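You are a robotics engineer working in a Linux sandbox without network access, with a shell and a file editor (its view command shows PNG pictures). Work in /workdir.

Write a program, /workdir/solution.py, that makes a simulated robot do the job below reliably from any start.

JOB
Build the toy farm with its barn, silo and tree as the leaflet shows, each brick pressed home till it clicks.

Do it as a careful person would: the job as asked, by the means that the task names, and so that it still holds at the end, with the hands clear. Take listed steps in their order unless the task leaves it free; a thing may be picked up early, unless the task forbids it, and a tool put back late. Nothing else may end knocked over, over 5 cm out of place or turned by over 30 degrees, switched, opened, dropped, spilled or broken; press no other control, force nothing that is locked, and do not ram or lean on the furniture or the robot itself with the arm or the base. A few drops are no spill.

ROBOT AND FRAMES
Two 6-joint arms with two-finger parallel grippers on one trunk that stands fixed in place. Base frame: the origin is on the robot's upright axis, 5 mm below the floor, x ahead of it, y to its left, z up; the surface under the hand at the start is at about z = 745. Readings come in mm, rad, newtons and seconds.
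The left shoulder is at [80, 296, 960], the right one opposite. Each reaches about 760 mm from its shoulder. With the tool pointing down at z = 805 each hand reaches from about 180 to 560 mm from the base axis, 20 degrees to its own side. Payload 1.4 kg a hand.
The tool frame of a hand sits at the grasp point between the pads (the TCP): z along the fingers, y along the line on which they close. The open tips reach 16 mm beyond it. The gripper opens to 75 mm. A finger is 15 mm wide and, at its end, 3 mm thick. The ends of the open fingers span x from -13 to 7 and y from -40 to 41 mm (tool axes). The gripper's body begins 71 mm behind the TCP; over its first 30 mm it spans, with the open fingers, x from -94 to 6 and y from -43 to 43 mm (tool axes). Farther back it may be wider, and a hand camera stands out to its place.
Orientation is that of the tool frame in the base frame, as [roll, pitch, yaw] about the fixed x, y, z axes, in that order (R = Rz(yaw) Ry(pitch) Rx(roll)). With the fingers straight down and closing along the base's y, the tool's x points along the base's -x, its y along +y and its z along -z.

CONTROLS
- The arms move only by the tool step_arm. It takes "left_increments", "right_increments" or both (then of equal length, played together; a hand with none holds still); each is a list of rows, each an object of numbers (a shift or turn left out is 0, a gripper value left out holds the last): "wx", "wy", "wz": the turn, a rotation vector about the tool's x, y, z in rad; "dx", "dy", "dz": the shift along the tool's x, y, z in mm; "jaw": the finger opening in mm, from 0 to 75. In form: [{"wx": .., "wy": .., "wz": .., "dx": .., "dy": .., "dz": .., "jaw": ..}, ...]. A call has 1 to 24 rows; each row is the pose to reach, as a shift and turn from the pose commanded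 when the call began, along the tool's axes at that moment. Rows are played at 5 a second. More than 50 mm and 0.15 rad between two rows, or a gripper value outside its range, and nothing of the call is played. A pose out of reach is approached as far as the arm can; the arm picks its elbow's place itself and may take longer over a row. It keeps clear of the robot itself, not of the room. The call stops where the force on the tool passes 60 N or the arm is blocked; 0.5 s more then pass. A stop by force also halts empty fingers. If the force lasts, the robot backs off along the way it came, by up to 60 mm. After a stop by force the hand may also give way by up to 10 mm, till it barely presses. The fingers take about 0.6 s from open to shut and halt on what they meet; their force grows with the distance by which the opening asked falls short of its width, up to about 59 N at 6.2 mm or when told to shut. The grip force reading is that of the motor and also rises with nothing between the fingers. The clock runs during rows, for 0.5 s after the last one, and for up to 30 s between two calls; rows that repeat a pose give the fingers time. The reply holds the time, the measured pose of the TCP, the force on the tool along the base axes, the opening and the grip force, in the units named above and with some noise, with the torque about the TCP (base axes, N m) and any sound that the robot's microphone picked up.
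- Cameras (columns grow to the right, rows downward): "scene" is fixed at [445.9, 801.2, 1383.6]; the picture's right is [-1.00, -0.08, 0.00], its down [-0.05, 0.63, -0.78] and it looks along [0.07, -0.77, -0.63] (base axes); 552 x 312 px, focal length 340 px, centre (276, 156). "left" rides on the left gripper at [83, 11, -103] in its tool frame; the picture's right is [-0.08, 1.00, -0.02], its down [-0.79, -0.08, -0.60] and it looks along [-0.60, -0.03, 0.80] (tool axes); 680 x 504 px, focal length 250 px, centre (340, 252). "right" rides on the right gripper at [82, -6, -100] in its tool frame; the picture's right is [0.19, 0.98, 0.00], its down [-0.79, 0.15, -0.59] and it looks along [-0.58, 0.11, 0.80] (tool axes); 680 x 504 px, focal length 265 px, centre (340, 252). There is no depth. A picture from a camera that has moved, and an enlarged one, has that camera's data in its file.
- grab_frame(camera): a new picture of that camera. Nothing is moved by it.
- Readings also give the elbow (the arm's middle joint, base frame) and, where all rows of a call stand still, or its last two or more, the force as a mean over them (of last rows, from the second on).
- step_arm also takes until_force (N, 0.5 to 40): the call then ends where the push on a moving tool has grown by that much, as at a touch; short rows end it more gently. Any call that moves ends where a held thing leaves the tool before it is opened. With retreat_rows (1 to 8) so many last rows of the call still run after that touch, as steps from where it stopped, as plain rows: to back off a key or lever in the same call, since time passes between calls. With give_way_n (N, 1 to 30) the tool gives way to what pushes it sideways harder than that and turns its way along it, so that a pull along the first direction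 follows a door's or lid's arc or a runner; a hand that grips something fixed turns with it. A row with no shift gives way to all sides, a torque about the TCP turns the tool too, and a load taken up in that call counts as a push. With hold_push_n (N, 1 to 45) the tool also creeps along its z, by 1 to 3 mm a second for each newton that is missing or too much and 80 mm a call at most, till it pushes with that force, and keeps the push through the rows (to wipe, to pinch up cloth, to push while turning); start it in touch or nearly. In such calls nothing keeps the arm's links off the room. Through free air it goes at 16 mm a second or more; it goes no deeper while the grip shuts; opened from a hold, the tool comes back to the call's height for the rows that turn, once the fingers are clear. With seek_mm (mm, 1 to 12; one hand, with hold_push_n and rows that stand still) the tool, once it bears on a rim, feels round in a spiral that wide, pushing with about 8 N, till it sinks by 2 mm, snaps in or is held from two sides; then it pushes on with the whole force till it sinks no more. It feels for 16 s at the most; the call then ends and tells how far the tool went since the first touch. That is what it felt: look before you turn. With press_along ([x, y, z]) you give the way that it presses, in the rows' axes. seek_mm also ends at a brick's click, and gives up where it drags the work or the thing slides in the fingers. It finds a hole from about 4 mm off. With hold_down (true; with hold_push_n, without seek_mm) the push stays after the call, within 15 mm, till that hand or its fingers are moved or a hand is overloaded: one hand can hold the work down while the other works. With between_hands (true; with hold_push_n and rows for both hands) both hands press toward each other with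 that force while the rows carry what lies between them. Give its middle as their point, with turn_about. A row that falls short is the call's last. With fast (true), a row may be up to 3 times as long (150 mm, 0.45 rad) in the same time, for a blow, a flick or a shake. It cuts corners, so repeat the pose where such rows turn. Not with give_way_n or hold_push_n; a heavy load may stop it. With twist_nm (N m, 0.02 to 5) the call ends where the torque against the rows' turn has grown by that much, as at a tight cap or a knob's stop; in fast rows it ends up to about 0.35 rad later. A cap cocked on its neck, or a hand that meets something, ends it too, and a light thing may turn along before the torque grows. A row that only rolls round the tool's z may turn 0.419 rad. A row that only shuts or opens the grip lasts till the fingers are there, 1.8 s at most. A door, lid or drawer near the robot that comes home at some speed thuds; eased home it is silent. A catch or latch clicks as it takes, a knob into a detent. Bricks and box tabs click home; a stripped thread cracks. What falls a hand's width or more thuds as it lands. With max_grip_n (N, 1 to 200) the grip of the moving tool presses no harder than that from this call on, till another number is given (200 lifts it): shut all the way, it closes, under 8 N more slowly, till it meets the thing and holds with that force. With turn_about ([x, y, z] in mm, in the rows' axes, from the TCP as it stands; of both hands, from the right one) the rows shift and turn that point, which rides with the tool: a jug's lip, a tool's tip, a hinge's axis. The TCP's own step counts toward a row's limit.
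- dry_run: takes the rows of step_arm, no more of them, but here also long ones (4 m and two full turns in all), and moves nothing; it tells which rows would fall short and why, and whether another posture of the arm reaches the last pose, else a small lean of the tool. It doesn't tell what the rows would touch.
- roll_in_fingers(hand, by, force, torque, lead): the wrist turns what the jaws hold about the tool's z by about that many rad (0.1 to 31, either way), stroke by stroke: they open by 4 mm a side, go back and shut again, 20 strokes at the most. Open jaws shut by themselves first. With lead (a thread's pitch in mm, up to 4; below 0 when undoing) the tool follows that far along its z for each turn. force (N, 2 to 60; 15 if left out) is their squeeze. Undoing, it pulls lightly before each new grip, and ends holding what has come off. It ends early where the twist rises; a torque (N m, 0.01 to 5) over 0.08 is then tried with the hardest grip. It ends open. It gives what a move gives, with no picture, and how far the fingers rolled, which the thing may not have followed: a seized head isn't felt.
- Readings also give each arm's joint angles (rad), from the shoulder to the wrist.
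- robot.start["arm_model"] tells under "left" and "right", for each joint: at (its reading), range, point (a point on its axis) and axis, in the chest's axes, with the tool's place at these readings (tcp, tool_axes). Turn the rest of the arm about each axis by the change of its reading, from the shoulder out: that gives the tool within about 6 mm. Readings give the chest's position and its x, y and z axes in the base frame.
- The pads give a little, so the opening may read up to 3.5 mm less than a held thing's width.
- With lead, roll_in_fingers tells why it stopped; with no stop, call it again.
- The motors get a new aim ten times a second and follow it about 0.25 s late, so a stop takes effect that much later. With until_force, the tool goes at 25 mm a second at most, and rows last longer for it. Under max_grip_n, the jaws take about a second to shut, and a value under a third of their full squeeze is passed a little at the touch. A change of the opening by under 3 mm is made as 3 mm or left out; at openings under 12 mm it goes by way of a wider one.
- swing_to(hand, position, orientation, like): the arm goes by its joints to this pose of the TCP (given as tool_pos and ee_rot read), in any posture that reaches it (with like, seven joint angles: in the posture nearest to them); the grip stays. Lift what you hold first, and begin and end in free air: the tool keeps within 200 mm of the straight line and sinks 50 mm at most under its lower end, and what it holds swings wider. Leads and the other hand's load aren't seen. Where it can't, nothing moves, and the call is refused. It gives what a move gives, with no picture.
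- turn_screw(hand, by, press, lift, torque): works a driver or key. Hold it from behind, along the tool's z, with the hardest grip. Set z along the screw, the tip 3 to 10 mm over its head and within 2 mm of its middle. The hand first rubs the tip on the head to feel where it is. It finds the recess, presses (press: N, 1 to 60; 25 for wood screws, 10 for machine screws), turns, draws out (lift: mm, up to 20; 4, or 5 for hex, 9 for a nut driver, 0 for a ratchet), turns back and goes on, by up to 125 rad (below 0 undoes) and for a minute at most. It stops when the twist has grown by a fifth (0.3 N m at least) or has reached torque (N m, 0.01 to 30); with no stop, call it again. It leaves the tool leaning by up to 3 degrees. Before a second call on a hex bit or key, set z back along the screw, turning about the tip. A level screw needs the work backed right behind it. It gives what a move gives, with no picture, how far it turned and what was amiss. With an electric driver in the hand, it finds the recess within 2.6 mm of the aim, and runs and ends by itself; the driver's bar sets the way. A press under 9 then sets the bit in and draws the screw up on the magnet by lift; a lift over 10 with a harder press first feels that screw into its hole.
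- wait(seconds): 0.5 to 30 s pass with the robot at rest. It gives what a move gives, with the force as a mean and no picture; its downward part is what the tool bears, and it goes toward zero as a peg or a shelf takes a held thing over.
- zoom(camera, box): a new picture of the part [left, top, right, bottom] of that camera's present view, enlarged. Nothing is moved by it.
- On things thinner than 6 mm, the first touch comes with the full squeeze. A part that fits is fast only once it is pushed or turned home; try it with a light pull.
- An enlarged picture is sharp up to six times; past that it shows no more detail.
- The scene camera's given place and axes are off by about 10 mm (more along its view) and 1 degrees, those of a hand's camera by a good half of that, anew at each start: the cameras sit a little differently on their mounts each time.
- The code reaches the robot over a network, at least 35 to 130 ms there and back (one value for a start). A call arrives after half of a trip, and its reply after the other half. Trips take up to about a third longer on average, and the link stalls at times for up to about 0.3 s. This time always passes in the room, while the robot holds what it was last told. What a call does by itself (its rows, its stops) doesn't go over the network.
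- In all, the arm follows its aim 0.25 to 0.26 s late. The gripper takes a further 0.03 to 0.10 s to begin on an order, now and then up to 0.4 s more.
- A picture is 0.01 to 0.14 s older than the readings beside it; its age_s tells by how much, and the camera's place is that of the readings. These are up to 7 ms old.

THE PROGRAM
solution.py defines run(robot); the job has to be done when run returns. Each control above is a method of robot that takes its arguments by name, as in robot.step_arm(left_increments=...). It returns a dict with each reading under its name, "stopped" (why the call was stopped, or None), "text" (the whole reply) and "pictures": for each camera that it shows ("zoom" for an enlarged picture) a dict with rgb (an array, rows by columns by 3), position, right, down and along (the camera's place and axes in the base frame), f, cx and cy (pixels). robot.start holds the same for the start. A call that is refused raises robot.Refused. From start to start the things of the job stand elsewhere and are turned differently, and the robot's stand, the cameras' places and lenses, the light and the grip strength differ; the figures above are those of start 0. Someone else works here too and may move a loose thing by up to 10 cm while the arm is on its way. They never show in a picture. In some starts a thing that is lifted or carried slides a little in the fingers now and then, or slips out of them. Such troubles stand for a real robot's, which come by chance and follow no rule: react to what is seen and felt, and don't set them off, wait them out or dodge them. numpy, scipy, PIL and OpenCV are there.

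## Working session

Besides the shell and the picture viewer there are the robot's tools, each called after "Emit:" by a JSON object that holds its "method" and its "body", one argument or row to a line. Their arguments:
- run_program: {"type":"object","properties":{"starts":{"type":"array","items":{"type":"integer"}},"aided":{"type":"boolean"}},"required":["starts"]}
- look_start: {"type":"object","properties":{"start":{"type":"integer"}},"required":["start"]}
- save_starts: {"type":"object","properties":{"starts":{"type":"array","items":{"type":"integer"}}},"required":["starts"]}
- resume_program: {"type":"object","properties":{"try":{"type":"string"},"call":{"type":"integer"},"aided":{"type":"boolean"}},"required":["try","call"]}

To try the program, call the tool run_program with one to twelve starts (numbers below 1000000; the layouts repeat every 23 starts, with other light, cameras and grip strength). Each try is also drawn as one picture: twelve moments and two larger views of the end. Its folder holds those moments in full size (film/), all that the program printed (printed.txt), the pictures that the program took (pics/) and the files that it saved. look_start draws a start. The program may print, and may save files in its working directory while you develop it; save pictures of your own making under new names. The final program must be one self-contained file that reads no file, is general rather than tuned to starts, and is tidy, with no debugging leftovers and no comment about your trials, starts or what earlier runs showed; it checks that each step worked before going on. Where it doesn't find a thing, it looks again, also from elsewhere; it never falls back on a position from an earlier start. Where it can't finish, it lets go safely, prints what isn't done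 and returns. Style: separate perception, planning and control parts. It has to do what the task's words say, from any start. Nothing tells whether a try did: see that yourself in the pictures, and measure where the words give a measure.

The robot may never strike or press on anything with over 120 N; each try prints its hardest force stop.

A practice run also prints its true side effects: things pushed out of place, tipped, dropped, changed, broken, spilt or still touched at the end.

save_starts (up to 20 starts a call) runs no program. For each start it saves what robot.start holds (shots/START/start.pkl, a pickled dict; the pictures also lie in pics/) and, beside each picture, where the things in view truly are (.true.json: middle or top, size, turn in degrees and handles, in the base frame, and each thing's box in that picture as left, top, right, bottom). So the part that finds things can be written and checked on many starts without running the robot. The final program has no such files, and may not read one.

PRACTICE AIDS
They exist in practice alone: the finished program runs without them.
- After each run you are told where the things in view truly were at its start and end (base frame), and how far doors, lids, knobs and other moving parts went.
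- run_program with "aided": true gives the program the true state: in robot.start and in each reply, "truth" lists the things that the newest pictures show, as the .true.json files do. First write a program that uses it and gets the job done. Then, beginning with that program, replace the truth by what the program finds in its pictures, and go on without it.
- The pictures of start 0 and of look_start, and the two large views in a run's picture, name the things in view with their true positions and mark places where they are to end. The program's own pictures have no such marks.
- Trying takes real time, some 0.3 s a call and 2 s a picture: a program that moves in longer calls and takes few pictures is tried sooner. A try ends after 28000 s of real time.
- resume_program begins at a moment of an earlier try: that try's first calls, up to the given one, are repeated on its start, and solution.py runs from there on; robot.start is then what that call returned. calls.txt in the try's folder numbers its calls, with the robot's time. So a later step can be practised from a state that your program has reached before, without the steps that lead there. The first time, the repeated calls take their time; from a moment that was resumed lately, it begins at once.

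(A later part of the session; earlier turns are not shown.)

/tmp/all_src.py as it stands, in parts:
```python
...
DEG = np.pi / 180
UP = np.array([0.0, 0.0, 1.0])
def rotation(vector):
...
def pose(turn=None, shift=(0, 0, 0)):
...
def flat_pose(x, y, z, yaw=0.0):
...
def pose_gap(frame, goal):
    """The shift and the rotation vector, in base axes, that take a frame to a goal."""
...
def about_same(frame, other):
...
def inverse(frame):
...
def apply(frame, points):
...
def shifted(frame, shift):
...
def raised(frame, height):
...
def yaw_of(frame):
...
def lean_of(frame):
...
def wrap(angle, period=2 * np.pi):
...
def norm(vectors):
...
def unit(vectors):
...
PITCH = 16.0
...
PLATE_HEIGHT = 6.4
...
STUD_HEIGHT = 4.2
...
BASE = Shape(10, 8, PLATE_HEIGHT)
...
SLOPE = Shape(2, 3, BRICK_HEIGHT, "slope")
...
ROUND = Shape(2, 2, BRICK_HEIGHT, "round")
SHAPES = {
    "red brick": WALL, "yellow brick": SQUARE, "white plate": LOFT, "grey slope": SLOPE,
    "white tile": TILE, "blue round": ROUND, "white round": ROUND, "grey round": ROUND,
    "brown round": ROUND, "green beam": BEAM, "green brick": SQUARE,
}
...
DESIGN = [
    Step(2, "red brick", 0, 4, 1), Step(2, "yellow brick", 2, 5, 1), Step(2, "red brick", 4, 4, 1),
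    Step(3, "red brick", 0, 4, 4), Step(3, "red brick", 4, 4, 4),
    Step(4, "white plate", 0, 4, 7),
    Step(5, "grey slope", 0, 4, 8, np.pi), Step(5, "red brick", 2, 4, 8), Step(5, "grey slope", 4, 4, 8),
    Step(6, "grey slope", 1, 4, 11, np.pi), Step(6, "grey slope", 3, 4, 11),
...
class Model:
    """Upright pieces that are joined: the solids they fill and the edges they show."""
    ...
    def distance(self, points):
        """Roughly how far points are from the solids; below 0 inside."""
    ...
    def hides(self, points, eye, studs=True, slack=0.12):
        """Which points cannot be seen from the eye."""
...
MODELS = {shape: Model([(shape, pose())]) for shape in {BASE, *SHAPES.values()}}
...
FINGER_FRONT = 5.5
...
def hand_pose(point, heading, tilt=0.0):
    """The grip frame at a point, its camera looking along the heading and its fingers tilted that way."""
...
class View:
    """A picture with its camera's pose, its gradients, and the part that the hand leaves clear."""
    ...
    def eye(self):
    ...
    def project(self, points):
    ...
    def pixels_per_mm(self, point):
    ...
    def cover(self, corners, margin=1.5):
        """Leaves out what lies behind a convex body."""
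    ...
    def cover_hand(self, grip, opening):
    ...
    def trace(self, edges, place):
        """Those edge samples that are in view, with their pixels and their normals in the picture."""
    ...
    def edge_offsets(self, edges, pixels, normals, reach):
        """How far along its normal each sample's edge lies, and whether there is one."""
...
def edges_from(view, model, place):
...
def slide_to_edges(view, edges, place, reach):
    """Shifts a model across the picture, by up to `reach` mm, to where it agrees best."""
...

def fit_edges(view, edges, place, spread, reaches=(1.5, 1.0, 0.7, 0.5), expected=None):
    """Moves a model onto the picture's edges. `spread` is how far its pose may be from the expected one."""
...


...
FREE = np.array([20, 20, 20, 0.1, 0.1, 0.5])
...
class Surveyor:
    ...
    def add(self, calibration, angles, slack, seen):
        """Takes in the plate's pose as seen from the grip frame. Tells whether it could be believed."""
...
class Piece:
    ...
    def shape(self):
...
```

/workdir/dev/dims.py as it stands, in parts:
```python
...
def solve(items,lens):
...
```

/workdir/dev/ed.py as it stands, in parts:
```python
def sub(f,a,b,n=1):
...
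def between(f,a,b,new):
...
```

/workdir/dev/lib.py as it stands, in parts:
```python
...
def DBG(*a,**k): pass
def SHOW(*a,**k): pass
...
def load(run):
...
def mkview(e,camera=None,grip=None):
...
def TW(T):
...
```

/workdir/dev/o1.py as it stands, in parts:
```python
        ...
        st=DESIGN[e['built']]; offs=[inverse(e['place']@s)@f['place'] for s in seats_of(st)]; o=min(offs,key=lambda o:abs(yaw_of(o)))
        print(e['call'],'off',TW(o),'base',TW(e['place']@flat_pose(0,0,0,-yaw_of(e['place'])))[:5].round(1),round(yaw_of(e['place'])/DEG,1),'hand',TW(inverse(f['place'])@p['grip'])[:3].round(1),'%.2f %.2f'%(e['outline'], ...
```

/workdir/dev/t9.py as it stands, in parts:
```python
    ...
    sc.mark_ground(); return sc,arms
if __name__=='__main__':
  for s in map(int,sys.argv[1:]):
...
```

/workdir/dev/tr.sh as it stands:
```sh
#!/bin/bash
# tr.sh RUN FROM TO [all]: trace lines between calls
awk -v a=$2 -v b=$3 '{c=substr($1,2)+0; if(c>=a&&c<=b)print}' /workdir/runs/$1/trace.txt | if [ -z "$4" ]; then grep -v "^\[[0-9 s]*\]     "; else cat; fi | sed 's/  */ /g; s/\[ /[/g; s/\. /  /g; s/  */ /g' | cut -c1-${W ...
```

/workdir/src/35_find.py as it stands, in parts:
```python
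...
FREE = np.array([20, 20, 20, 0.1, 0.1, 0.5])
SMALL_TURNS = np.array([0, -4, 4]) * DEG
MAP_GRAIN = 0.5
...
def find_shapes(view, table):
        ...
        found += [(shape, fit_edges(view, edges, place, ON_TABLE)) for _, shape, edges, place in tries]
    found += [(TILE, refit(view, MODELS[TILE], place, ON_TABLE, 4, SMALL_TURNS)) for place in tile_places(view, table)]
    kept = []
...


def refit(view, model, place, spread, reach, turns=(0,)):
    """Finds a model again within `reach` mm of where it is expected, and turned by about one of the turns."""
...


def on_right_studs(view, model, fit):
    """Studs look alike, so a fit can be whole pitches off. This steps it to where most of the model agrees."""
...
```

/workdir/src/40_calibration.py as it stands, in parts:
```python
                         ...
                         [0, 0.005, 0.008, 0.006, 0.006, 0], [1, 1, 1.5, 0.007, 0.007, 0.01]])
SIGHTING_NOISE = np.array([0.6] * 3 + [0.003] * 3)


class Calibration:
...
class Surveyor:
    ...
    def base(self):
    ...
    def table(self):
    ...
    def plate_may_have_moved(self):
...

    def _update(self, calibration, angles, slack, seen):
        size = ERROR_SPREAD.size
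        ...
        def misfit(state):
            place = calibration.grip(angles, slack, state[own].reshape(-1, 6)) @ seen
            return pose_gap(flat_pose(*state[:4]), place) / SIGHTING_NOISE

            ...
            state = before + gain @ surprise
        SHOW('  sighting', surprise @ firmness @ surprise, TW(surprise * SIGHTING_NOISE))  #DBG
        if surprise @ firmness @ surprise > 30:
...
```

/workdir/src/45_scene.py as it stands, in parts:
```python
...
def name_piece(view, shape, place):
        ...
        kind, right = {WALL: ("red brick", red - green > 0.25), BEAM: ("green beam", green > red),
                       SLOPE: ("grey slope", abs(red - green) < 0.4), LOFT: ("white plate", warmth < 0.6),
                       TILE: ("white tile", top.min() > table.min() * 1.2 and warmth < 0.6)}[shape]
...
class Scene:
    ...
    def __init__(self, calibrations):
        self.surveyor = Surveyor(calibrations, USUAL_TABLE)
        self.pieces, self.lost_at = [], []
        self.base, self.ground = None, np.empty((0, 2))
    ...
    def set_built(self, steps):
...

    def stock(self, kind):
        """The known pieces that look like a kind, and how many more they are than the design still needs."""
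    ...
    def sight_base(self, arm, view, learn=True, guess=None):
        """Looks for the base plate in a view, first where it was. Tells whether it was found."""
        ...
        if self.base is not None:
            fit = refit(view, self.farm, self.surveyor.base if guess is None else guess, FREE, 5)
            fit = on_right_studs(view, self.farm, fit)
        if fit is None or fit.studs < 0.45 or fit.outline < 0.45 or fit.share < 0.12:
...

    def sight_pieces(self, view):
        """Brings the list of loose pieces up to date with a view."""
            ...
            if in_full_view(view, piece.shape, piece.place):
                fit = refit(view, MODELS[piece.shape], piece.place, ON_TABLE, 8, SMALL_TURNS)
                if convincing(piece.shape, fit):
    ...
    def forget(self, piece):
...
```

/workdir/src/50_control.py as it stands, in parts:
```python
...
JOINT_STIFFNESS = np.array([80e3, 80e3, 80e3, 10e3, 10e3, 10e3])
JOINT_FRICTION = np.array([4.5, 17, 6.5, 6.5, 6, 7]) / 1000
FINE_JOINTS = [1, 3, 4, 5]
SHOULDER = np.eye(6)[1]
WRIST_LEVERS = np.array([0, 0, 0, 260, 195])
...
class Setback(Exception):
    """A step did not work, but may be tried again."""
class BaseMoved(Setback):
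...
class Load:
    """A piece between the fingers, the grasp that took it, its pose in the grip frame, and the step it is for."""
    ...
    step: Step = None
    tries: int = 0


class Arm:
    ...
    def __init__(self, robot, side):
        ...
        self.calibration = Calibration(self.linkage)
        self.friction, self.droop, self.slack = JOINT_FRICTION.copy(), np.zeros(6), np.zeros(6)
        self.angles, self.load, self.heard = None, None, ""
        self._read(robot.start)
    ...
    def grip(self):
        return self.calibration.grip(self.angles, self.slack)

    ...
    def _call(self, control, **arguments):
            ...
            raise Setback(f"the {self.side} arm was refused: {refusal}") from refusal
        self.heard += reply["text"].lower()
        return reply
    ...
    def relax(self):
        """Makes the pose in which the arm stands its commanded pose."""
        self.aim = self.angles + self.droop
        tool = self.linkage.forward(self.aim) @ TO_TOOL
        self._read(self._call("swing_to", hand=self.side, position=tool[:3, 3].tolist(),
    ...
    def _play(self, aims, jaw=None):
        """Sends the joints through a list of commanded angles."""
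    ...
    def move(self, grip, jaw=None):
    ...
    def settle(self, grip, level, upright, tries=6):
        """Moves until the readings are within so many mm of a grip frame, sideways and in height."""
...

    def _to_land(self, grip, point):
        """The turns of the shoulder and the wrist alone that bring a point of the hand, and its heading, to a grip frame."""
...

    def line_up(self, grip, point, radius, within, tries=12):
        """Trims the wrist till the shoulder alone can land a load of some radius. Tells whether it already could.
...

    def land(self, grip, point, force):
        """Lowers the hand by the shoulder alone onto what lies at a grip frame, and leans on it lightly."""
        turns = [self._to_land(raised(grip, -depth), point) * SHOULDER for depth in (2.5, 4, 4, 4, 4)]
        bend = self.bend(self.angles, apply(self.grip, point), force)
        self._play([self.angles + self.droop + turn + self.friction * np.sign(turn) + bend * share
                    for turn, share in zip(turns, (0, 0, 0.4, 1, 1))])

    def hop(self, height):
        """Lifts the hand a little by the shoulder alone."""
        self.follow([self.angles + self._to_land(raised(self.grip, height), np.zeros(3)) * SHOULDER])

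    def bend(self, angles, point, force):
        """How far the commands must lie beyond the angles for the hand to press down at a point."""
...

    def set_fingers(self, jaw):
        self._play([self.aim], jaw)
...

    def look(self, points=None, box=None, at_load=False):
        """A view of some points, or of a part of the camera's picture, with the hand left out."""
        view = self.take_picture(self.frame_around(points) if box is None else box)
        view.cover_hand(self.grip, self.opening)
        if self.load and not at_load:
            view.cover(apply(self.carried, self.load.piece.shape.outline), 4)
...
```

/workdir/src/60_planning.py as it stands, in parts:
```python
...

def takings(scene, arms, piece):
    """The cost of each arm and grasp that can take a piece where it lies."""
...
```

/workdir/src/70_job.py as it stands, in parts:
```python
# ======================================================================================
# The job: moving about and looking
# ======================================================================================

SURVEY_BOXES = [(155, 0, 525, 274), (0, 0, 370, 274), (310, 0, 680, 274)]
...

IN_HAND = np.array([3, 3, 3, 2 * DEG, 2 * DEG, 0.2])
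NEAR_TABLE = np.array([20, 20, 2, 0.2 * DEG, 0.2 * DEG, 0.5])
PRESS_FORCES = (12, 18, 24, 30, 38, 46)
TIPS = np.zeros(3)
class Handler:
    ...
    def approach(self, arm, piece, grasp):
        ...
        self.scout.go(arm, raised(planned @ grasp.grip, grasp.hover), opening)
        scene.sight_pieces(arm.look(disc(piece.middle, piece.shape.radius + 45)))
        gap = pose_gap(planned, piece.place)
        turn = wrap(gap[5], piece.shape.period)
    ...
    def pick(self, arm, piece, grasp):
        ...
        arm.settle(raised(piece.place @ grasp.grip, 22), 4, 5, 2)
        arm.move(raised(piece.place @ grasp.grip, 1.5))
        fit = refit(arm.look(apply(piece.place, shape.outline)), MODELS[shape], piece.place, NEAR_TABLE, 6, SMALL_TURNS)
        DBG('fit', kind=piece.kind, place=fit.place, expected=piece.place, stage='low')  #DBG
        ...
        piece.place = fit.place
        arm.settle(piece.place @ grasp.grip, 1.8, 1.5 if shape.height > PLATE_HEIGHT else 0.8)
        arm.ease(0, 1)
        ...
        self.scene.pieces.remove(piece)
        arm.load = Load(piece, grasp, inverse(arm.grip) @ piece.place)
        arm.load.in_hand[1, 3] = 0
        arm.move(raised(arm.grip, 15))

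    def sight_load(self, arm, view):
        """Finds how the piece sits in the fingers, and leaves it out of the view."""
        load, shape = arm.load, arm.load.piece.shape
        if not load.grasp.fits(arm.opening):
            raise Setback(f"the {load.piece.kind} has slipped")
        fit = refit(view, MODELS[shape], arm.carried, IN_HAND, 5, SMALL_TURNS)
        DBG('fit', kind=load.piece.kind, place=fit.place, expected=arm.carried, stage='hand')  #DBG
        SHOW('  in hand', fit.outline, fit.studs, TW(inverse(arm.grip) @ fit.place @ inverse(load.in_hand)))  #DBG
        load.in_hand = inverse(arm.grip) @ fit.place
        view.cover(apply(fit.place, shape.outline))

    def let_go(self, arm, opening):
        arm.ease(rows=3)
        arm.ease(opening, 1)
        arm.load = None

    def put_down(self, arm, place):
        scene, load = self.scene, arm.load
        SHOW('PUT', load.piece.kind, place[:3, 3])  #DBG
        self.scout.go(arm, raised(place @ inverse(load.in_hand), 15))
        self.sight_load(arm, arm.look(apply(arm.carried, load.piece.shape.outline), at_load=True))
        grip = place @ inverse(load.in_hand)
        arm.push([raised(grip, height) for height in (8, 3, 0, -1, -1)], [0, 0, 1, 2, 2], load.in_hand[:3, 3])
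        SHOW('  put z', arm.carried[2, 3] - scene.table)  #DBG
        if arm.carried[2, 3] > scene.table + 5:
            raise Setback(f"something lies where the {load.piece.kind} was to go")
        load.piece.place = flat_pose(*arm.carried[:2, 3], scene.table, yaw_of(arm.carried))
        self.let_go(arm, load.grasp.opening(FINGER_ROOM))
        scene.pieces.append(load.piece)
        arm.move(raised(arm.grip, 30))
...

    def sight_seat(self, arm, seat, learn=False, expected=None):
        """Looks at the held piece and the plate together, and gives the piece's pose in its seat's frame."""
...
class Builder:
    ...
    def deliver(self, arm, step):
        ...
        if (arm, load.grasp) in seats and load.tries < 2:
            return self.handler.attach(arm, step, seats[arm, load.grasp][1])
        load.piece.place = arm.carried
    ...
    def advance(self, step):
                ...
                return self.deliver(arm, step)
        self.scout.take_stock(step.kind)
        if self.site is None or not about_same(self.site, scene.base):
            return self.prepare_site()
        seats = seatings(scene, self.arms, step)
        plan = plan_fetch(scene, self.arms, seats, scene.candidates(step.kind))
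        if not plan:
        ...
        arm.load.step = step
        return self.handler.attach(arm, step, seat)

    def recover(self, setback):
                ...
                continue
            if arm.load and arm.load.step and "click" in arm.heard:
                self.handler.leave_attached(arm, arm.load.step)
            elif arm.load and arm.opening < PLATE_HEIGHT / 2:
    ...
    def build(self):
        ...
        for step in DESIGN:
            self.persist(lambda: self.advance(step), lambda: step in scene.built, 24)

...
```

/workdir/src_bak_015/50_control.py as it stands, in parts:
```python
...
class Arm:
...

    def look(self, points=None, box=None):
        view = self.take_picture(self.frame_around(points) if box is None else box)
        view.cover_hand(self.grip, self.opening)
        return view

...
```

View /workdir/view/a.png

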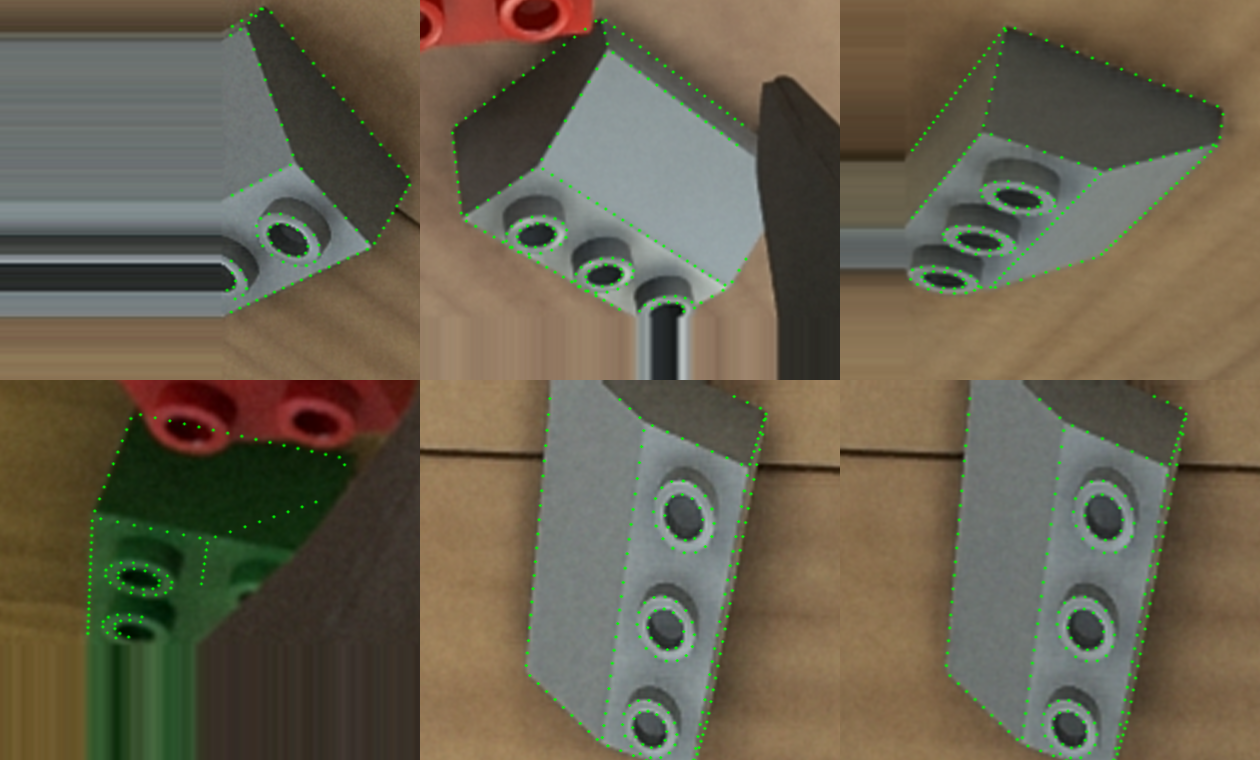

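```bash
cd /workdir/dev; cat > d3.py <<'E'
from lib import *
# per-shape corrections (half width, top, bottom, stud height) from pictures of the built farm
rows={}
for r in sys.argv[1:]:
    L=load(r); seen={}
    for e in L:
        if e['tag']=='pic': p=e; f=None
        if e['tag']=='fit': f=e
        if e['tag']=='base' and e['built']>=1 and seen.get(e['built'],0)<2 and f:
            seen[e['built']]=seen.get(e['built'],0)+1
            v=mkview(p); v.cover(apply(f['place'],SHAPES[f['kind']].outline))
            m=Model([(BASE,pose())]+[(s.shape,s.seat) for s in DESIGN[:e['built']]])
            ed=edges_from(v,m,e['place']); place=fit_edges(v,ed[ed[:,6]!=0],e['place'],FREE,(.5,.5)).place; eye=apply(inverse(place),v.eye)
            for s in DESIGN[:e['built']]:
                ed=edges_from(v,MODELS[s.shape],place@s.seat); w=apply(s.seat,ed[:,:3]); ed=ed[~m.hides(w,eye)&(m.distance(w)>-.1)]
                ed,px,n=v.trace(ed,place@s.seat)
                if len(ed)<5: continue
                sc=v.pixels_per_mm((place@s.seat)[:3,3]); o,wt=v.edge_offsets(ed,px,n,.9*sc); P=ed[:,:3]; body=ed[:,6]==0
                side=unit(P*[1,1,0]) if s.shape is ROUND else np.c_[np.sign(P[:,:2])*(np.abs(P[:,:2])>s.shape.half-.01),np.zeros(len(P))]
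                D=[side*body[:,None],np.outer(body&(P[:,2]>s.shape.height-.01),UP),np.outer(body&(P[:,2]<.3),UP),np.outer(~body,UP)]
                A=np.stack([((v.project(apply(place@s.seat,P+.01*d))-px)*n).sum(1)/.01 for d in D],1)
                rows.setdefault(s.kind,[]).append(np.c_[A/sc,o/sc,wt])
for k,R in rows.items():
    R=np.vstack(R); x=np.zeros(4)
    for t in (.6,.3,.2,.15): w=R[:,5]/(1+((R[:,4]-R[:,:4]@x)/t)**2)**2; x=np.linalg.solve(R[:,:4].T*w@R[:,:4]+1e-2*np.eye(4),R[:,:4].T*w@R[:,4])
    print(k,'side,top,bottom,stud',x,len(R))
E
python d3.py 018_start67; echo; python d3.py 018_start66
```

```text
red brick side,top,bottom,stud [-0.05 -0.    0.17  0.1 ] 7275
yellow brick side,top,bottom,stud [-0.06  0.18  0.26  0.23] 779
white plate side,top,bottom,stud [-0.01  0.44 -0.13  0.  ] 2643
grey slope side,top,bottom,stud [-0.06  0.28  0.08  0.12] 3835
blue round side,top,bottom,stud [-0.08  0.26  0.34  0.07] 1144
white tile side,top,bottom,stud [0.18 0.15 0.25 0.  ] 382
white round side,top,bottom,stud [0.05 0.49 0.2  0.2 ] 773
grey round side,top,bottom,stud [0.17 0.   0.25 0.  ] 22
brown round side,top,bottom,stud [ 0.13 -0.02  0.55  0.  ] 125
green beam side,top,bottom,stud [-0.04 -0.12  0.04  0.03] 418

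red brick side,top,bottom,stud [-0.03  0.02  0.16  0.01] 7247
yellow brick side,top,bottom,stud [-0.07  0.32  0.26  0.24] 846
white plate side,top,bottom,stud [-0.01  0.35 -0.13 -0.01] 2877
grey slope side,top,bottom,stud [-0.03  0.17  0.07  0.02] 2906
blue round side,top,bottom,stud [0.01 0.32 0.36 0.01] 1306
white round side,top,bottom,stud [ 0.11  0.59  0.25 -0.04] 956
white tile side,top,bottom,stud [-0.07  0.08  0.19  0.  ] 140
grey round side,top,bottom,stud [0.28 0.1  0.08 0.  ] 49
brown round side,top,bottom,stud [0.11 0.   0.55 0.  ] 22
green beam side,top,bottom,stud [-0.06  0.03  0.14  0.04] 271
```

```bash
cd /workdir/dev; cat > h1.py <<'E'
from lib import *
def hedges(v,p,shape,place,base,farm):
    ed=edges_from(v,MODELS[shape],place); P=apply(place,ed[:,:3]); x,y,z=apply(inverse(p['grip']),P).T
    pads=(np.abs(y)>p['opening']/2-1)&(x<FINGER_FRONT+1.5)&(x>z-8)&(z<1.5)
    return ed[~pads&~farm.hides(apply(inverse(base),P),apply(inverse(base),v.eye),slack=-.7)]
if __name__=='__main__':
  for r in sys.argv[1:]:
    L=load(r); done=set(); out=[]
    for e in L:
        if e['tag']=='pic': p=e; f=None
        if e['tag']=='fit': f=e
        if e['tag']=='base' and f and f['stage']=='hand' and e['built'] not in done:
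            done.add(e['built']); v=View(dict(p['pic'],rgb=cv2.imread(p['file'])[...,::-1]),p['camera']); sh=SHAPES[f['kind']]
            m=Model([(BASE,pose())]+[(s.shape,s.seat) for s in DESIGN[:e['built']]]); ed=hedges(v,p,sh,f['place'],e['place'],m)
            fit=fit_edges(v,ed,f['place'],FREE); h=inverse(p['grip'])@fit.place; h0=inverse(p['grip'])@f['expected']
            pitch=lambda h:np.arctan2(h[0,2],-h[2,2])/DEG
            yaw=wrap(np.arctan2(h[1,0],h[1,1]),np.pi/2)/DEG
            c=apply(h,UP*sh.height*.6); c0=apply(h0,UP*sh.height*.6)
            out.append((p['side'],f['kind'],'roll %5.2f (was %5.2f) dpitch %5.2f yaw %6.2f'%(h[1,2]/DEG,h0[1,2]/DEG,pitch(h)-pitch(h0),yaw),'dx %5.2f y %5.2f dz %5.2f'%(c[0]-c0[0],c[1],c[2]-c0[2]),'%.2f %.2f'%(fit.outline,fit.studs)))
    for o in sorted(out): print(o[0][0],'%-12s'%o[1],*o[2:])
E
python h1.py 018_start67 018_start66
```

```text
l green beam   roll -0.25 (was  0.00) dpitch -0.19 yaw   0.00 dx -0.36 y  0.01 dz  0.22 0.81 0.72
l grey slope   roll -0.42 (was  0.04) dpitch -1.36 yaw   0.18 dx -1.13 y  0.06 dz  0.10 0.87 0.49
l red brick    roll  0.18 (was  0.21) dpitch -0.58 yaw  -0.10 dx  0.06 y -0.00 dz -0.29 0.78 0.53
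l red brick    roll -0.21 (was  0.16) dpitch -0.77 yaw   0.24 dx -0.10 y  0.08 dz -0.61 0.82 0.76
l white plate  roll -0.10 (was -0.04) dpitch  0.36 yaw  -0.24 dx  3.55 y  0.03 dz -4.65 0.92 0.97
l white tile   roll -0.37 (was -0.03) dpitch -0.74 yaw   0.12 dx  0.24 y  0.05 dz -0.46 0.92 0.92
l yellow brick roll -0.33 (was -0.33) dpitch -0.43 yaw  -0.11 dx -0.41 y -0.00 dz  0.21 0.86 0.51
r blue round   roll  0.05 (was  0.06) dpitch  0.31 yaw -15.13 dx -0.61 y  0.08 dz -0.27 0.74 0.60
r blue round   roll -0.37 (was -0.23) dpitch  0.56 yaw  15.08 dx -0.22 y  0.13 dz -0.92 0.80 0.61
r brown round  roll -0.28 (was -0.27) dpitch  0.31 yaw  14.87 dx  0.07 y  0.07 dz -0.55 0.60 0.70
r green brick  roll -0.47 (was -0.04) dpitch -0.37 yaw   0.43 dx -0.23 y  0.14 dz -1.14 0.80 0.73
r grey slope   roll  0.17 (was  0.08) dpitch -0.26 yaw  -0.29 dx  0.19 y -0.05 dz -0.38 0.83 0.50
r grey slope   roll  0.69 (was  0.19) dpitch  0.01 yaw  -0.66 dx  0.41 y -0.10 dz -0.98 0.90 0.34
r grey slope   roll -0.42 (was -0.13) dpitch  0.81 yaw   0.25 dx  0.03 y -0.01 dz -0.41 0.77 0.92
r red brick    roll -0.16 (was -0.09) dpitch  0.11 yaw   0.08 dx -0.07 y  0.13 dz -0.40 0.89 0.71
r red brick    roll -0.17 (was -0.26) dpitch -0.49 yaw   0.10 dx -0.64 y  0.08 dz -0.29 0.89 0.46
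r red brick    roll -0.96 (was -0.02) dpitch  0.13 yaw   0.58 dx -0.61 y  0.14 dz -1.76 0.79 0.72
r white round  roll  0.01 (was  0.12) dpitch  0.25 yaw -14.79 dx -0.42 y  0.01 dz -0.82 0.73 0.68
r white round  roll -0.12 (was -0.05) dpitch  0.01 yaw -15.28 dx -0.54 y  0.12 dz -0.14 0.64 0.61
r white round  roll -0.37 (was -0.31) dpitch  0.70 yaw -14.89 dx -2.02 y -0.02 dz -1.18 0.78 0.74
l blue round   roll  0.07 (was -0.07) dpitch  0.27 yaw  14.86 dx -0.20 y -0.06 dz -0.33 0.73 0.67
l blue round   roll  0.09 (was -0.01) dpitch  0.07 yaw  44.92 dx  0.46 y -0.04 dz -1.06 0.72 0.48
l brown round  roll  0.28 (was -0.00) dpitch -0.28 yaw  -0.11 dx -0.32 y -0.07 dz  0.22 0.67 0.65
l green beam   roll -0.07 (was -0.06) dpitch  0.07 yaw   0.14 dx -0.24 y -0.07 dz -0.12 0.86 0.69
l green brick  roll -0.05 (was -0.07) dpitch  0.15 yaw   0.11 dx -0.30 y -0.06 dz -0.41 0.93 0.56
l grey slope   roll  0.12 (was  0.05) dpitch -0.75 yaw  -0.07 dx -2.14 y -0.09 dz -2.74 0.74 0.51
l grey slope   roll -0.35 (was -0.04) dpitch  0.21 yaw   0.27 dx -0.41 y -0.03 dz -0.46 0.89 0.70
l grey slope   roll -0.42 (was  0.12) dpitch  0.44 yaw   0.61 dx -0.48 y  0.02 dz -0.41 0.80 0.46
l grey slope   roll -0.65 (was -0.30) dpitch  0.41 yaw   0.76 dx -1.57 y -0.02 dz -1.43 0.81 0.53
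l red brick    roll  0.05 (was  0.15) dpitch -0.06 yaw   0.21 dx -0.55 y -0.06 dz -1.52 0.80 0.62
l red brick    roll -0.02 (was  0.27) dpitch -0.05 yaw   0.16 dx -0.48 y -0.07 dz  0.01 0.80 0.60
l red brick    roll -0.13 (was  0.10) dpitch -0.14 yaw   0.10 dx  0.08 y -0.03 dz -0.91 0.78 0.79
l red brick    roll -0.16 (was  0.07) dpitch -0.10 yaw   0.13 dx  0.40 y -0.04 dz -2.19 0.83 0.66
l red brick    roll -0.24 (was  0.10) dpitch -0.07 yaw   0.37 dx -0.50 y -0.01 dz -0.34 0.86 0.74
l white plate  roll -0.07 (was -0.05) dpitch -0.02 yaw   0.07 dx -2.05 y -0.06 dz -2.81 0.97 0.98
l white round  roll -0.05 (was -0.03) dpitch  0.16 yaw -30.02 dx -0.22 y -0.04 dz -0.33 0.65 0.69
l white round  roll -0.20 (was -0.06) dpitch  0.09 yaw  29.86 dx -0.26 y -0.04 dz -0.27 0.74 0.71
l white tile   roll -0.07 (was -0.11) dpitch  0.11 yaw   0.05 dx -0.24 y -0.08 dz -0.13 0.96 0.96
l yellow brick roll  0.11 (was  0.43) dpitch  0.33 yaw   0.02 dx  0.76 y -0.05 dz -0.83 0.93 0.58
r white round  roll  0.31 (was -0.04) dpitch -0.57 yaw  44.85 dx  0.02 y -0.12 dz -0.68 0.58 0.71
```

```bash
cd /workdir
python - <<'E'
import sys; sys.path.insert(0,'/workdir/dev')
from ed import *
f='src/35_find.py'
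between(f,'def refit(','def on_right_studs','''def refit(view, model, place, spread, reach, turns=SMALL_TURNS, depths=(0, -3, 3, -6, 6), shown=None):
    """Finds a model again within `reach` mm of where it is expected, turned or nearer by about one of the choices.

    `shown` tells which points are not hidden by other things.
    """
    def edges_at(where):
        edges = edges_from(view, model, where)
        return edges[shown(apply(where, edges[:, :3]))] if shown else edges

    sight, first = unit(place[:3, 3] - view.eye), edges_at(place)
    tries = [slide_to_edges(view, first, shifted(place, sight * depth) @ flat_pose(0, 0, 0, turn), reach)
             for turn, depth in itertools.product(turns, depths)]
    start = max(tries, key=lambda result: result[1])[0]
    rough = fit_edges(view, first, start, spread, (1.5, 1.2, 1.0), expected=place)
    return fit_edges(view, edges_at(rough.place), rough.place, spread, (0.9, 0.7, 0.5), expected=place)


def between_pads(shape, in_hand):
    """The nearest pose in the grip frame in which a piece lies flat against both pads."""
    up, across = unit(in_hand[:3, 2] * [1, 0, 1]), np.array([0, 1, 0])
    level = np.stack([np.cross(across, up), across, up], 1)
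    yaw = yaw_of(level.T @ in_hand[:3, :3])
    yaw -= wrap(yaw, np.pi / 2) * (shape is not ROUND)
    return pose(level @ rotation(UP * yaw), in_hand[:3, 3] * [1, 0, 1])


def find_held(view, shape, grip, opening, in_hand, hidden):
    """The piece in the fingers, which may have slid or tipped in them. `hidden` tells what other things hide."""
    def shown(points):
        x, y, z = apply(inverse(grip), points).T
        at_pads = (np.abs(y) > opening / 2 - 1) & (x < FINGER_FRONT + 1.5) & (x > z - 8) & (z < 1.5)
        return ~at_pads & ~hidden(points)

    def fit_near(guess, tilt, reach, depths=(0,)):
        spread = [3, 3, 3, tilt, tilt, 0.2 if shape is ROUND else FIXED]
        turns = SMALL_TURNS if shape is ROUND else (0,)
        return refit(view, MODELS[shape], grip @ between_pads(shape, guess), spread, reach, turns, depths, shown)

    fit = fit_near(in_hand, FIXED, 4, (0, -3, 3))
    tipped = [fit_near(inverse(grip) @ fit.place, 0.1, 0.5)]
    if fit.score < 0.55:
        tipped += [fit_near(pose(rotation([0, pitch, 0])) @ in_hand, 0.1, 12, (0, -5, 5, 10))
                   for pitch in np.arange(-24, 25, 8) * DEG]
    best = max(tipped, key=lambda option: option.score)
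    if best.score > fit.score + (0.01 if lean_of(inverse(fit.place) @ best.place) > 1.8 * DEG else 0.08):
        SHOW('  slid in hand', fit.score, best.score, TW(inverse(fit.place) @ best.place))  #DBG
        fit = fit_near(inverse(grip) @ best.place, FIXED, 0.5)
    return fit


''')
sub(f,'''SMALL_TURNS =''','''FIXED = 0.03 * DEG
SMALL_TURNS =''')
sub(f,'ON_TABLE, 4, SMALL_TURNS))','ON_TABLE, 4, depths=(0,)))')
f='src/45_scene.py'
sub(f,'ON_TABLE, 8, SMALL_TURNS)','ON_TABLE, 8)')
sub(f,'abs(red - green) < 0.4','-0.2 < red - green < 0.4')
sub(f,'''            fit = refit(view, self.farm, self.surveyor.base if guess is None else guess, FREE, 5)
''','''            guess = self.surveyor.base if guess is None else guess
            fit = refit(view, self.farm, guess, FREE, 5, (0,), (0,))
            if fit.score < 0.8:
                wider = refit(view, self.farm, guess, FREE, 9, np.arange(-6, 7, 1.5) * DEG, (0, -5, 5))
                fit = max(fit, wider, key=lambda option: option.score)
''')
sub(f,'''    def sight_pieces(self, view):''','''    def sight_load(self, arm, view):
        """Finds how the piece sits in the fingers, then leaves it and the hand out of the view."""
        def hidden(points):
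            return self.farm.hides(*(apply(inverse(self.base), part) for part in (points, view.eye)), slack=-0.7)

        load, shape = arm.load, arm.load.piece.shape
        fit = find_held(view, shape, arm.grip, arm.opening, load.in_hand, hidden)
        DBG('fit', kind=load.piece.kind, place=fit.place, expected=arm.carried, stage='hand')  #DBG
        SHOW('  in hand', fit.outline, fit.studs, TW(inverse(arm.grip) @ fit.place @ inverse(load.in_hand)))  #DBG
        if fit.score > 0.35:
            load.in_hand = inverse(arm.grip) @ fit.place
        view.cover(apply(arm.carried, shape.outline))
        view.cover_hand(arm.grip, arm.opening)
        return fit.score > 0.35

    def sight_piece(self, arm, view, piece):
        """Finds a known piece in a close view, and learns from its height. Tells whether it is there."""
        fit = refit(view, MODELS[piece.shape], piece.place, NEAR_TABLE, 6)
        DBG('fit', kind=piece.kind, place=fit.place, expected=piece.place, stage='low')  #DBG
        SHOW('  close look', fit.outline, fit.studs, TW(pose_gap(piece.place, fit.place)), 'z', fit.place[2, 3] - self.table)  #DBG
        if fit.score < 0.4:
            self.forget(piece)
            return False
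        seen = inverse(arm.grip) @ fit.place
        self.surveyor.add_height(arm.calibration, arm.angles, arm.slack, seen)
        piece.place = arm.grip @ seen
        return True

    def sight_pieces(self, view):''')
sub('src/35_find.py','FREE =','''NEAR_TABLE = np.array([20, 20, 5, 0.1 * DEG, 0.1 * DEG, 0.5])
FREE =''')
f='src/40_calibration.py'
sub(f,'''    def _update(self, calibration, angles, slack, seen):''','''    def add_height(self, calibration, angles, slack, seen):
        """Takes in the pose, as seen from the grip frame, of something that lies on the table."""
        self._update(calibration, angles, slack, seen, HEIGHT_NOISE)

    def _update(self, calibration, angles, slack, seen, noise=SIGHTING_NOISE):''')
sub(f,'place) / SIGHTING_NOISE','place) / noise')
sub(f,"        SHOW('  sighting', surprise @ firmness @ surprise, TW(surprise * SIGHTING_NOISE))  #DBG","        if noise is SIGHTING_NOISE: SHOW('  sighting', surprise @ firmness @ surprise, TW(surprise * noise))  #DBG")
sub(f,'''[0.003] * 3)
''','''[0.003] * 3)
HEIGHT_NOISE = np.array([np.inf, np.inf, 1.5, np.inf, np.inf, np.inf])
''')
# ---- control
f='src/50_control.py'
sub(f,'JOINT_FRICTION =','''# The links bend too, which the readings do not show.
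LINK_STIFFNESS = np.array([1000e3, 1000e3, 770e3, 260e3, 100e3, 100e3])
LONGEST_LEAD = 0.255
JOINT_FRICTION =''')
sub(f,'''self.friction, self.droop, self.slack = JOINT_FRICTION.copy(), np.zeros(6), np.zeros(6)''','''self.friction = JOINT_FRICTION.copy()
        self.droop, self.slack, self.flex = np.zeros((3, 6))''')
sub(f,'return self.calibration.grip(self.angles, self.slack)','return self.calibration.grip(self.angles - self.flex, self.slack)')
sub(f,'''        self.aim = self.angles + self.droop
''','''        self.aim, self.flex = self.angles - self.flex + self.droop, np.zeros(6)
''')
between(f,'    def _to_land(','    def line_up(','''    def _effects(self, point):
        """For each joint, how a point of the hand shifts and how the hand's heading turns, per rad."""
        levers = self.linkage.levers(self.angles + self.calibration.errors[1])
        return np.c_[levers[:3].T + np.cross(levers[3:].T, self.grip[:3, :3] @ point), levers[5]]

    def _to_land(self, grip, point):
        """The turns of the shoulder and the wrist that bring a point of the hand, and its heading, to a grip frame."""
        wanted = np.r_[apply(grip, point) - apply(self.grip, point), pose_gap(self.grip, grip)[5]]
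        turns = np.zeros(6)
        turns[FINE_JOINTS] = np.linalg.solve(self._effects(point)[FINE_JOINTS].T, wanted)
        return turns

    def slant(self, point):
        """How a point of the hand moves for each mm that the shoulder lowers it."""
        shift = SHOULDER @ self._effects(point)[:, :3]
        return shift / -shift[2]

''')
between(f,'    def land(','    def hop(','''    def land(self, grip, point, force):
        """Lowers the hand onto what lies at a grip frame, and leans on it lightly. The wrist stays still if it can."""
        wrist = self._to_land(grip, point)
        wrist = wrist * (np.abs(wrist) * np.r_[WRIST_LEVERS, 0] > 0.6)
        turns = np.array([wrist + self._to_land(raised(grip, -depth), point) * SHOULDER for depth in (2.5, 4, 4, 4, 4)])
        torques = np.outer((0, 0, 0.4, 1, 1), self._torques(self.angles, apply(self.grip, point), force))
        self._lean(self.angles + turns, np.sign(turns), torques)

''')
between(f,'    def bend(','    def set_fingers','''    def _torques(self, angles, point, force):
        """The joints' torques that press down at a point with a force, or with as much as they can."""
        arm = point - self.calibration.grip(angles)[:3, 3]
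        levers = self.linkage.levers(angles + self.calibration.errors[1])
        torques = levers.T @ np.r_[-UP, np.cross(arm, -UP)]
        return torques * min(force, LONGEST_LEAD / np.abs(torques / JOINT_STIFFNESS).max())

    def _lean(self, path, senses, torques):
        flexes = torques / LINK_STIFFNESS
        self.flex = flexes[-1]
        self._play(path + self.droop + self.friction * senses + flexes + torques / JOINT_STIFFNESS)

    def push(self, grips, forces, point):
        """Goes through grip frames and presses down with a force in each, at a point of the grip frame."""
        path = self.calibration.angles(np.array(grips), self.angles - self.flex, self.slack)[0]
        torques = np.array([self._torques(angles, apply(grip, point), force)
                            for angles, grip, force in zip(path, grips, forces)])
        steps = np.diff(np.vstack([self.angles, path + torques / LINK_STIFFNESS]), axis=0)
        self._lean(path, (steps / 0.002).clip(-1, 1), torques)

    def ease(self, jaw=None, rows=2):
        """Takes all push off the joints, and sets the fingers."""
        rest = self.angles - self.flex + self.droop - 0.5 * self.friction * (self.flex / 0.002).clip(-1, 1)
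        self.flex = np.zeros(6)
        self._play(np.linspace(self.aim, rest, rows + 1)[1:], jaw)

''')
between(f,'    def look(','        view.cover_hand','''    def look(self, points=None, box=None):
        """A view of some points, or of a part of the camera's picture, with the hand and its load left out."""
        view = self.take_picture(self.frame_around(points) if box is None else box)
''')
sub(f,'if self.load and not at_load:','if self.load:')
sub(f,'''    tries: int = 0''','''    tries: int = 0
    on_studs: bool = False''')
# ---- planning
f='src/60_planning.py'
sub(f,'def takings(','''def press_points(shape):
    """Where the fingertips can press on a piece: its middle first."""
    if shape is SLOPE:
        return np.array([[-5.5, y, shape.top] for y in (0, -PITCH, PITCH)])
    length = np.eye(3)[shape.half.argmax()] * max(shape.half.max() - PITCH, PITCH / 2)
    return UP * shape.top + np.outer((0, -1, 1), length)


def plan_press(scene, arms, point):
    """An arm and a grip frame, in the plate's frame, that set the shut fingertips on a point of the farm, or None."""
    plans = []
    for arm, heading, tilt in itertools.product(arms, np.arange(4) * np.pi / 2, GRASP_TILTS):
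        grip = hand_pose(point, heading, tilt) @ pose(None, -pressing_edge(tilt))
        hover = raised(scene.base @ grip, STUD_HEIGHT)
        cost = reach_cost(arm, hover, scene.table, SEAT_HOVER) + 10 * abs(tilt)
        if np.isfinite(cost) and np.isfinite(crowding_cost(scene, arm, hover, [0])):
            plans.append((cost, (arm, grip, pressing_edge(tilt))))
    return min(plans, key=lambda plan: plan[0])[1] if plans else None


def pressing_edge(tilt):
    """The point of the fingertips that bears on a level face."""
    return np.array([FINGER_FRONT * np.sign(tilt), 0, 0])


def takings(''')
# ---- job
f='src/70_job.py'
between(f,'IN_HAND =','PRESS_FORCES','')
between(f,'''        scene.sight_pieces(arm.look(disc(piece.middle, piece.shape.radius + 45)))''','''        gap = pose_gap(planned''','''        view = arm.look(disc(piece.middle, piece.shape.radius + 45))
        scene.sight_pieces(view)
        if piece in scene.pieces:
            scene.sight_piece(arm, view, piece)
''')
between(f,'''        fit = refit(arm.look(apply(piece.place, shape.outline))''','''        arm.settle(piece.place @ grasp.grip''','''        if not self.scene.sight_piece(arm, arm.look(apply(piece.place, shape.outline)), piece):
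            raise Setback(f"the {piece.kind} is not between the fingers")
''')
sub(f,'''arm.move(raised(piece.place @ grasp.grip, 1.5))''','''arm.move(raised(piece.place @ grasp.grip, 1.5 if shape.height > PLATE_HEIGHT else 3))''')
sub(f,'''Load(piece, grasp, inverse(arm.grip) @ piece.place)
        arm.load.in_hand[1, 3] = 0
''','''Load(piece, grasp, between_pads(shape, inverse(arm.grip) @ piece.place))
''')
between(f,'    def sight_load(','    def let_go','''    def check_load(self, arm, also=np.empty((0, 3))):
        """Makes sure that the piece is still held, and sees how. Gives the view, which also holds some other points."""
        piece = arm.load.piece
        view = arm.take_picture(arm.frame_around(np.vstack([apply(arm.carried, piece.shape.outline), also])))
        if not arm.load.grasp.fits(arm.opening) or not self.scene.sight_load(arm, view):
            raise Setback(f"the {piece.kind} has slipped")
        return view

''')
sub(f,'''        self.sight_load(arm, arm.look(apply(arm.carried, load.piece.shape.outline), at_load=True))
''','''        self.check_load(arm)
''')
between(f,'    def sight_seat(','''

# ======================================================================================
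# The job: what to do next''','''    def sight_seat(self, arm, seat, learn=False):
        """Looks at the held piece and the plate together, and gives the piece's pose in its seat's frame."""
        scene = self.scene
        before = scene.base
        view = self.check_load(arm, disc(apply(before, seat[:3, 3] * [0.75, 0.75, 0]), 58))
        if not scene.sight_base(arm, view, learn, before) or not about_same(before, scene.base):
            raise BaseMoved()
        return inverse(scene.base @ seat) @ arm.carried

    def grip_over(self, arm, seat, height, aside=0.0):
        return self.scene.base @ shifted(seat, UP * height + aside) @ inverse(arm.load.in_hand)

    def set_on_studs(self, arm, seat, aside):
        """Lines the piece up just over its studs and lowers it. Tells whether the studs have entered it."""
        scene, load = self.scene, arm.load
        arm.settle(self.grip_over(arm, seat, 7.5, 1.5 * aside), 2.0, 1.8)
        for within in (0.3, 0.4, 0.5, 0.6):
            gap = self.sight_seat(arm, seat)[2, 3] - STUD_HEIGHT
            SHOW('  aligned', np.round(TW(inverse(scene.base @ seat) @ arm.carried), 2).tolist())  #DBG
            if gap < 1:
                arm.hop(2.5 - gap)
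                gap = 2.5
            foot = load.in_hand[:3, 3]
            leeway = aside * max(0.0, gap * arm.slant(foot) @ scene.base[:3, :3] @ aside)
            if arm.line_up(self.grip_over(arm, seat, STUD_HEIGHT, leeway), foot, load.piece.shape.radius, within):
                break
        load.on_studs = True
        scene.surveyor.plate_may_have_moved()
        arm.land(self.grip_over(arm, seat, STUD_HEIGHT), foot, 7)
        load.on_studs = arm.clicked or self.sight_seat(arm, seat)[2, 3] < STUD_HEIGHT - 0.25
        SHOW('  touch', load.piece.kind, np.round(TW(inverse(scene.base @ seat) @ arm.carried), 2).tolist(), arm.force, norm(leeway))  #DBG
        return load.on_studs

    def press_held(self, arm, seat):
        """Presses the piece down harder and harder till it clicks, keeping it square to the plate."""
        for force in PRESS_FORCES:
            if arm.clicked:
                return
            if force > 30:
                self.sight_seat(arm, seat)
                SHOW('  pressed so far', np.round(TW(inverse(self.scene.base @ seat) @ arm.carried), 2).tolist(), arm.force)  #DBG
            square = pose(self.grip_over(arm, seat, 0), arm.grip[:3, 3])
            arm.push([square] * 2, [force - 2, force], arm.load.in_hand[:3, 3])
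            if arm.clicked: SHOW('  press', arm.load.piece.kind, force, arm.force)  #DBG

    def attach(self, arm, seat):
        """Carries the held piece to its seat, presses it onto the studs and lets go."""
        load = arm.load
        aside = away_from_neighbours(self.scene, load.step)
        SHOW('PLACE', load.step, arm.side, aside)  #DBG
        load.tries, arm.clicked = load.tries + 1, False
        self.scout.go(arm, self.grip_over(arm, seat, SEAT_HOVER if norm(aside) else 18, 4 * aside))
        self.sight_seat(arm, seat, learn=True)
        SHOW('  hover', TW(inverse(self.scene.base @ seat) @ arm.carried))  #DBG
        if norm(aside):
            arm.settle(self.grip_over(arm, seat, 26, 4 * aside), 2.5, 3)
            arm.move(self.grip_over(arm, seat, 8, 4 * aside))
        for _ in range(5):
            if self.set_on_studs(arm, seat, aside):
                self.press_held(arm, seat)
                return self.leave_on_studs(arm)
            arm.ease(rows=3)
            arm.hop(2.5)
        raise Setback(f"the {load.step} does not go onto its studs")

    def leave_on_studs(self, arm):
        scene, load = self.scene, arm.load
        self.let_go(arm, load.grasp.opening(RELEASE_ROOM))
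        scene.set_built(scene.built + [load.step])
        scene.unclicked = None if arm.clicked else load.piece
        arm.move(raised(arm.grip, 35))

    def sight_last_built(self, arm):
        """The pose of the last piece on the farm in its seat's frame, or None if it is not seen there."""
        scene, step = self.scene, self.scene.built[-1]
        view = arm.look(np.vstack([apply(scene.base @ step.seat, step.shape.outline),
                                   disc(apply(scene.base, step.seat[:3, 3] * [0.75, 0.75, 0]), 58)]))
        before = scene.base
        if not scene.sight_base(arm, view, False, before) or not about_same(before, scene.base):
            raise BaseMoved()
        fit = scene.fit_built(view, step)
        SHOW('  last built', fit.outline, fit.studs, np.round(TW(inverse(scene.base @ step.seat) @ fit.place), 2).tolist())  #DBG
        return inverse(scene.base @ step.seat) @ fit.place if fit.score > 0.4 else None

    def press_with_fingertips(self):
        """Presses on the last piece, which sits on its studs but has not clicked."""
        scene, step = self.scene, self.scene.built[-1]
        for point in apply(step.seat, press_points(step.shape)):
            plan = plan_press(scene, self.scout.arms, point)
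            if not plan:
                continue
            arm, grip, edge = plan
            SHOW('TIP PRESS', step, arm.side, point, lean_of(grip) / DEG)  #DBG
            self.scout.go(arm, raised(scene.base @ grip, 24), 40)
            off = self.sight_last_built(arm)
            if off is None or norm(off[:2, 3]) > 2.5:
                scene.unbuild_last(off)
                raise Setback(f"the {step} is not on its studs")
            arm.ease(0, 1)
            top = raised(scene.base @ grip, off[2, 3])
            arm.settle(raised(top, 5), 1.5, 2)
            arm.clicked = False
            arm.land(top, edge, 7)
            scene.surveyor.plate_may_have_moved()
            for force in PRESS_FORCES:
                if not arm.clicked:
                    arm.push([pose(top, arm.grip[:3, 3])] * 2, [force - 2, force], edge)
                    SHOW('  tip press', force, arm.force, TW(pose_gap(top, arm.grip)))  #DBG
            arm.ease(rows=3)
            arm.move(raised(arm.grip, 24))
            if arm.clicked:
                scene.unclicked = None
                return
        raise Setback(f"the {step} did not click")
''')
sub(f,'self.handler.attach(arm, step, seats','self.handler.attach(arm, seats')
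sub(f,'self.handler.attach(arm, step, seat)','self.handler.attach(arm, seat)')
sub(f,'''        self.scout.take_stock(step.kind)
''','''        if scene.unclicked:
            return self.handler.press_with_fingertips()
        self.scout.take_stock(step.kind)
''')
sub(f,'''        plan = plan_fetch(''','''        if not seats:
            self.site = None
            raise Setback(f"no hand can get at the seat of the {step}")
        plan = plan_fetch(''')
sub(f,'''            if arm.load and arm.load.step and "click" in arm.heard:
                self.handler.leave_attached(arm, arm.load.step)''','''            if arm.load and arm.load.on_studs:
                self.handler.leave_on_studs(arm)''')
sub(f,'lambda: step in scene.built, 24','lambda: step in scene.built and not scene.unclicked, 16')
f='src/50_control.py'
sub(f,'self.angles, self.load, self.heard = None, None, ""','self.angles, self.load, self.clicked = None, None, False')
sub(f,'self.heard += reply["text"].lower()','self.clicked |= "click" in reply["text"].lower()')
f='src/45_scene.py'
sub(f,'''        self.pieces, self.lost_at = [], []''','''        self.pieces, self.lost_at, self.unclicked = [], [], None''')
sub(f,'''    def stock(''','''    def unbuild_last(self, offset):
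        """Counts the last piece as a loose one again; it lies at an offset from its seat, or is lost."""
        piece, seat, self.unclicked = self.unclicked, self.base @ self.built[-1].seat, None
        self.set_built(self.built[:-1])
        piece.place = seat if offset is None else seat @ offset
        self.pieces.append(piece)
        if offset is None:
            self.forget(piece)

    def fit_built(self, view, step):
        """How a piece of the farm really sits, in a view in which the plate has been found."""
        others = Model([(BASE, pose())] + [(other.shape, other.seat) for other in self.built if other is not step])

        def shown(points):
            return ~others.hides(*(apply(inverse(self.base), part) for part in (points, view.eye)))

        return refit(view, MODELS[step.shape], self.base @ step.seat, [0.3, 0.3, 3, DEG, DEG, DEG], 6, shown=shown)

    def stock(''')
E
cat > exp/tips.py <<'E'
Handler.press_held = lambda self, arm, seat: None
E
cat > dev/h2.py <<'E'
from lib import *
for r in sys.argv[1:]:
    L=load(r); out=[]; key=None; t=time.time(); n=0
    for e in L:
        if e['tag']=='pic': p=e; f=None
        if e['tag']=='fit': f=e
        if e['tag']=='base' and f and f['stage']=='hand':
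            sh=SHAPES[f['kind']]
            if key!=e['built']: key=e['built']; h=between_pads(sh,inverse(p['grip'])@f['expected']); out.append((f['kind'],[]))
            if len(out[-1][1])>7: continue
            v=View(dict(p['pic'],rgb=cv2.imread(p['file'])[...,::-1]),p['camera']); m=Model([(BASE,pose())]+[(s.shape,s.seat) for s in DESIGN[:e['built']]]); I=inverse(e['place'])
            fit=find_held(v,sh,p['grip'],p['opening'],h,lambda P:m.hides(apply(I,P),apply(I,v.eye),slack=-.7)); h=inverse(p['grip'])@fit.place; n+=1
            out[-1][1].append(np.r_[h[:3,3],np.arctan2(h[0,2],-h[2,2])/DEG,fit.score])
    for k,a in out: a=np.array(a); print('%-12s'%k,len(a),'range',np.ptp(a[:,:4],axis=0),'score %.2f'%a[:,4].min())
    print((time.time()-t)/n)
E
cd dev; python h2.py 018_start67
```

```text
red brick    4 range [0.05 0.03 0.07 0.01] score 0.78
yellow brick 6 range [0.53 0.07 0.63 0.01] score 0.67
red brick    4 range [0.1  0.01 0.07 0.01] score 0.63
red brick    6 range [0.23 0.05 0.26 0.01] score 0.66
red brick    7 range [0.13 0.12 0.19 0.01] score 0.69
white plate  8 range [0.2  0.03 0.25 0.24] score 0.93
grey slope   8 range [0.19 0.05 0.24 0.01] score 0.68
red brick    6 range [0.6  0.08 0.64 0.  ] score 0.66
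grey slope   4 range [0.03 0.06 0.1  0.  ] score 0.61
grey slope   3 range [0.1  0.02 0.19 0.01] score 0.83
grey slope   8 range [0.27 0.03 0.18 0.01] score 0.60
white tile   8 range [0.12 0.06 0.16 0.03] score 0.87
blue round   4 range [0.09 0.04 0.13 0.  ] score 0.65
white round  6 range [0.1  0.04 0.12 0.01] score 0.70
blue round   5 range [0.1  0.02 0.12 0.  ] score 0.66
white round  4 range [0.07 0.05 0.08 0.01] score 0.73
white round  4 range [0.38 0.13 0.47 0.  ] score 0.62
brown round  4 range [0.59 0.15 0.69 0.01] score 0.58
green beam   4 range [0.15 0.05 0.2  0.01] score 0.76
green brick  5 range [0.51 0.21 0.61 0.01] score 0.73
0.08413984598936858
```

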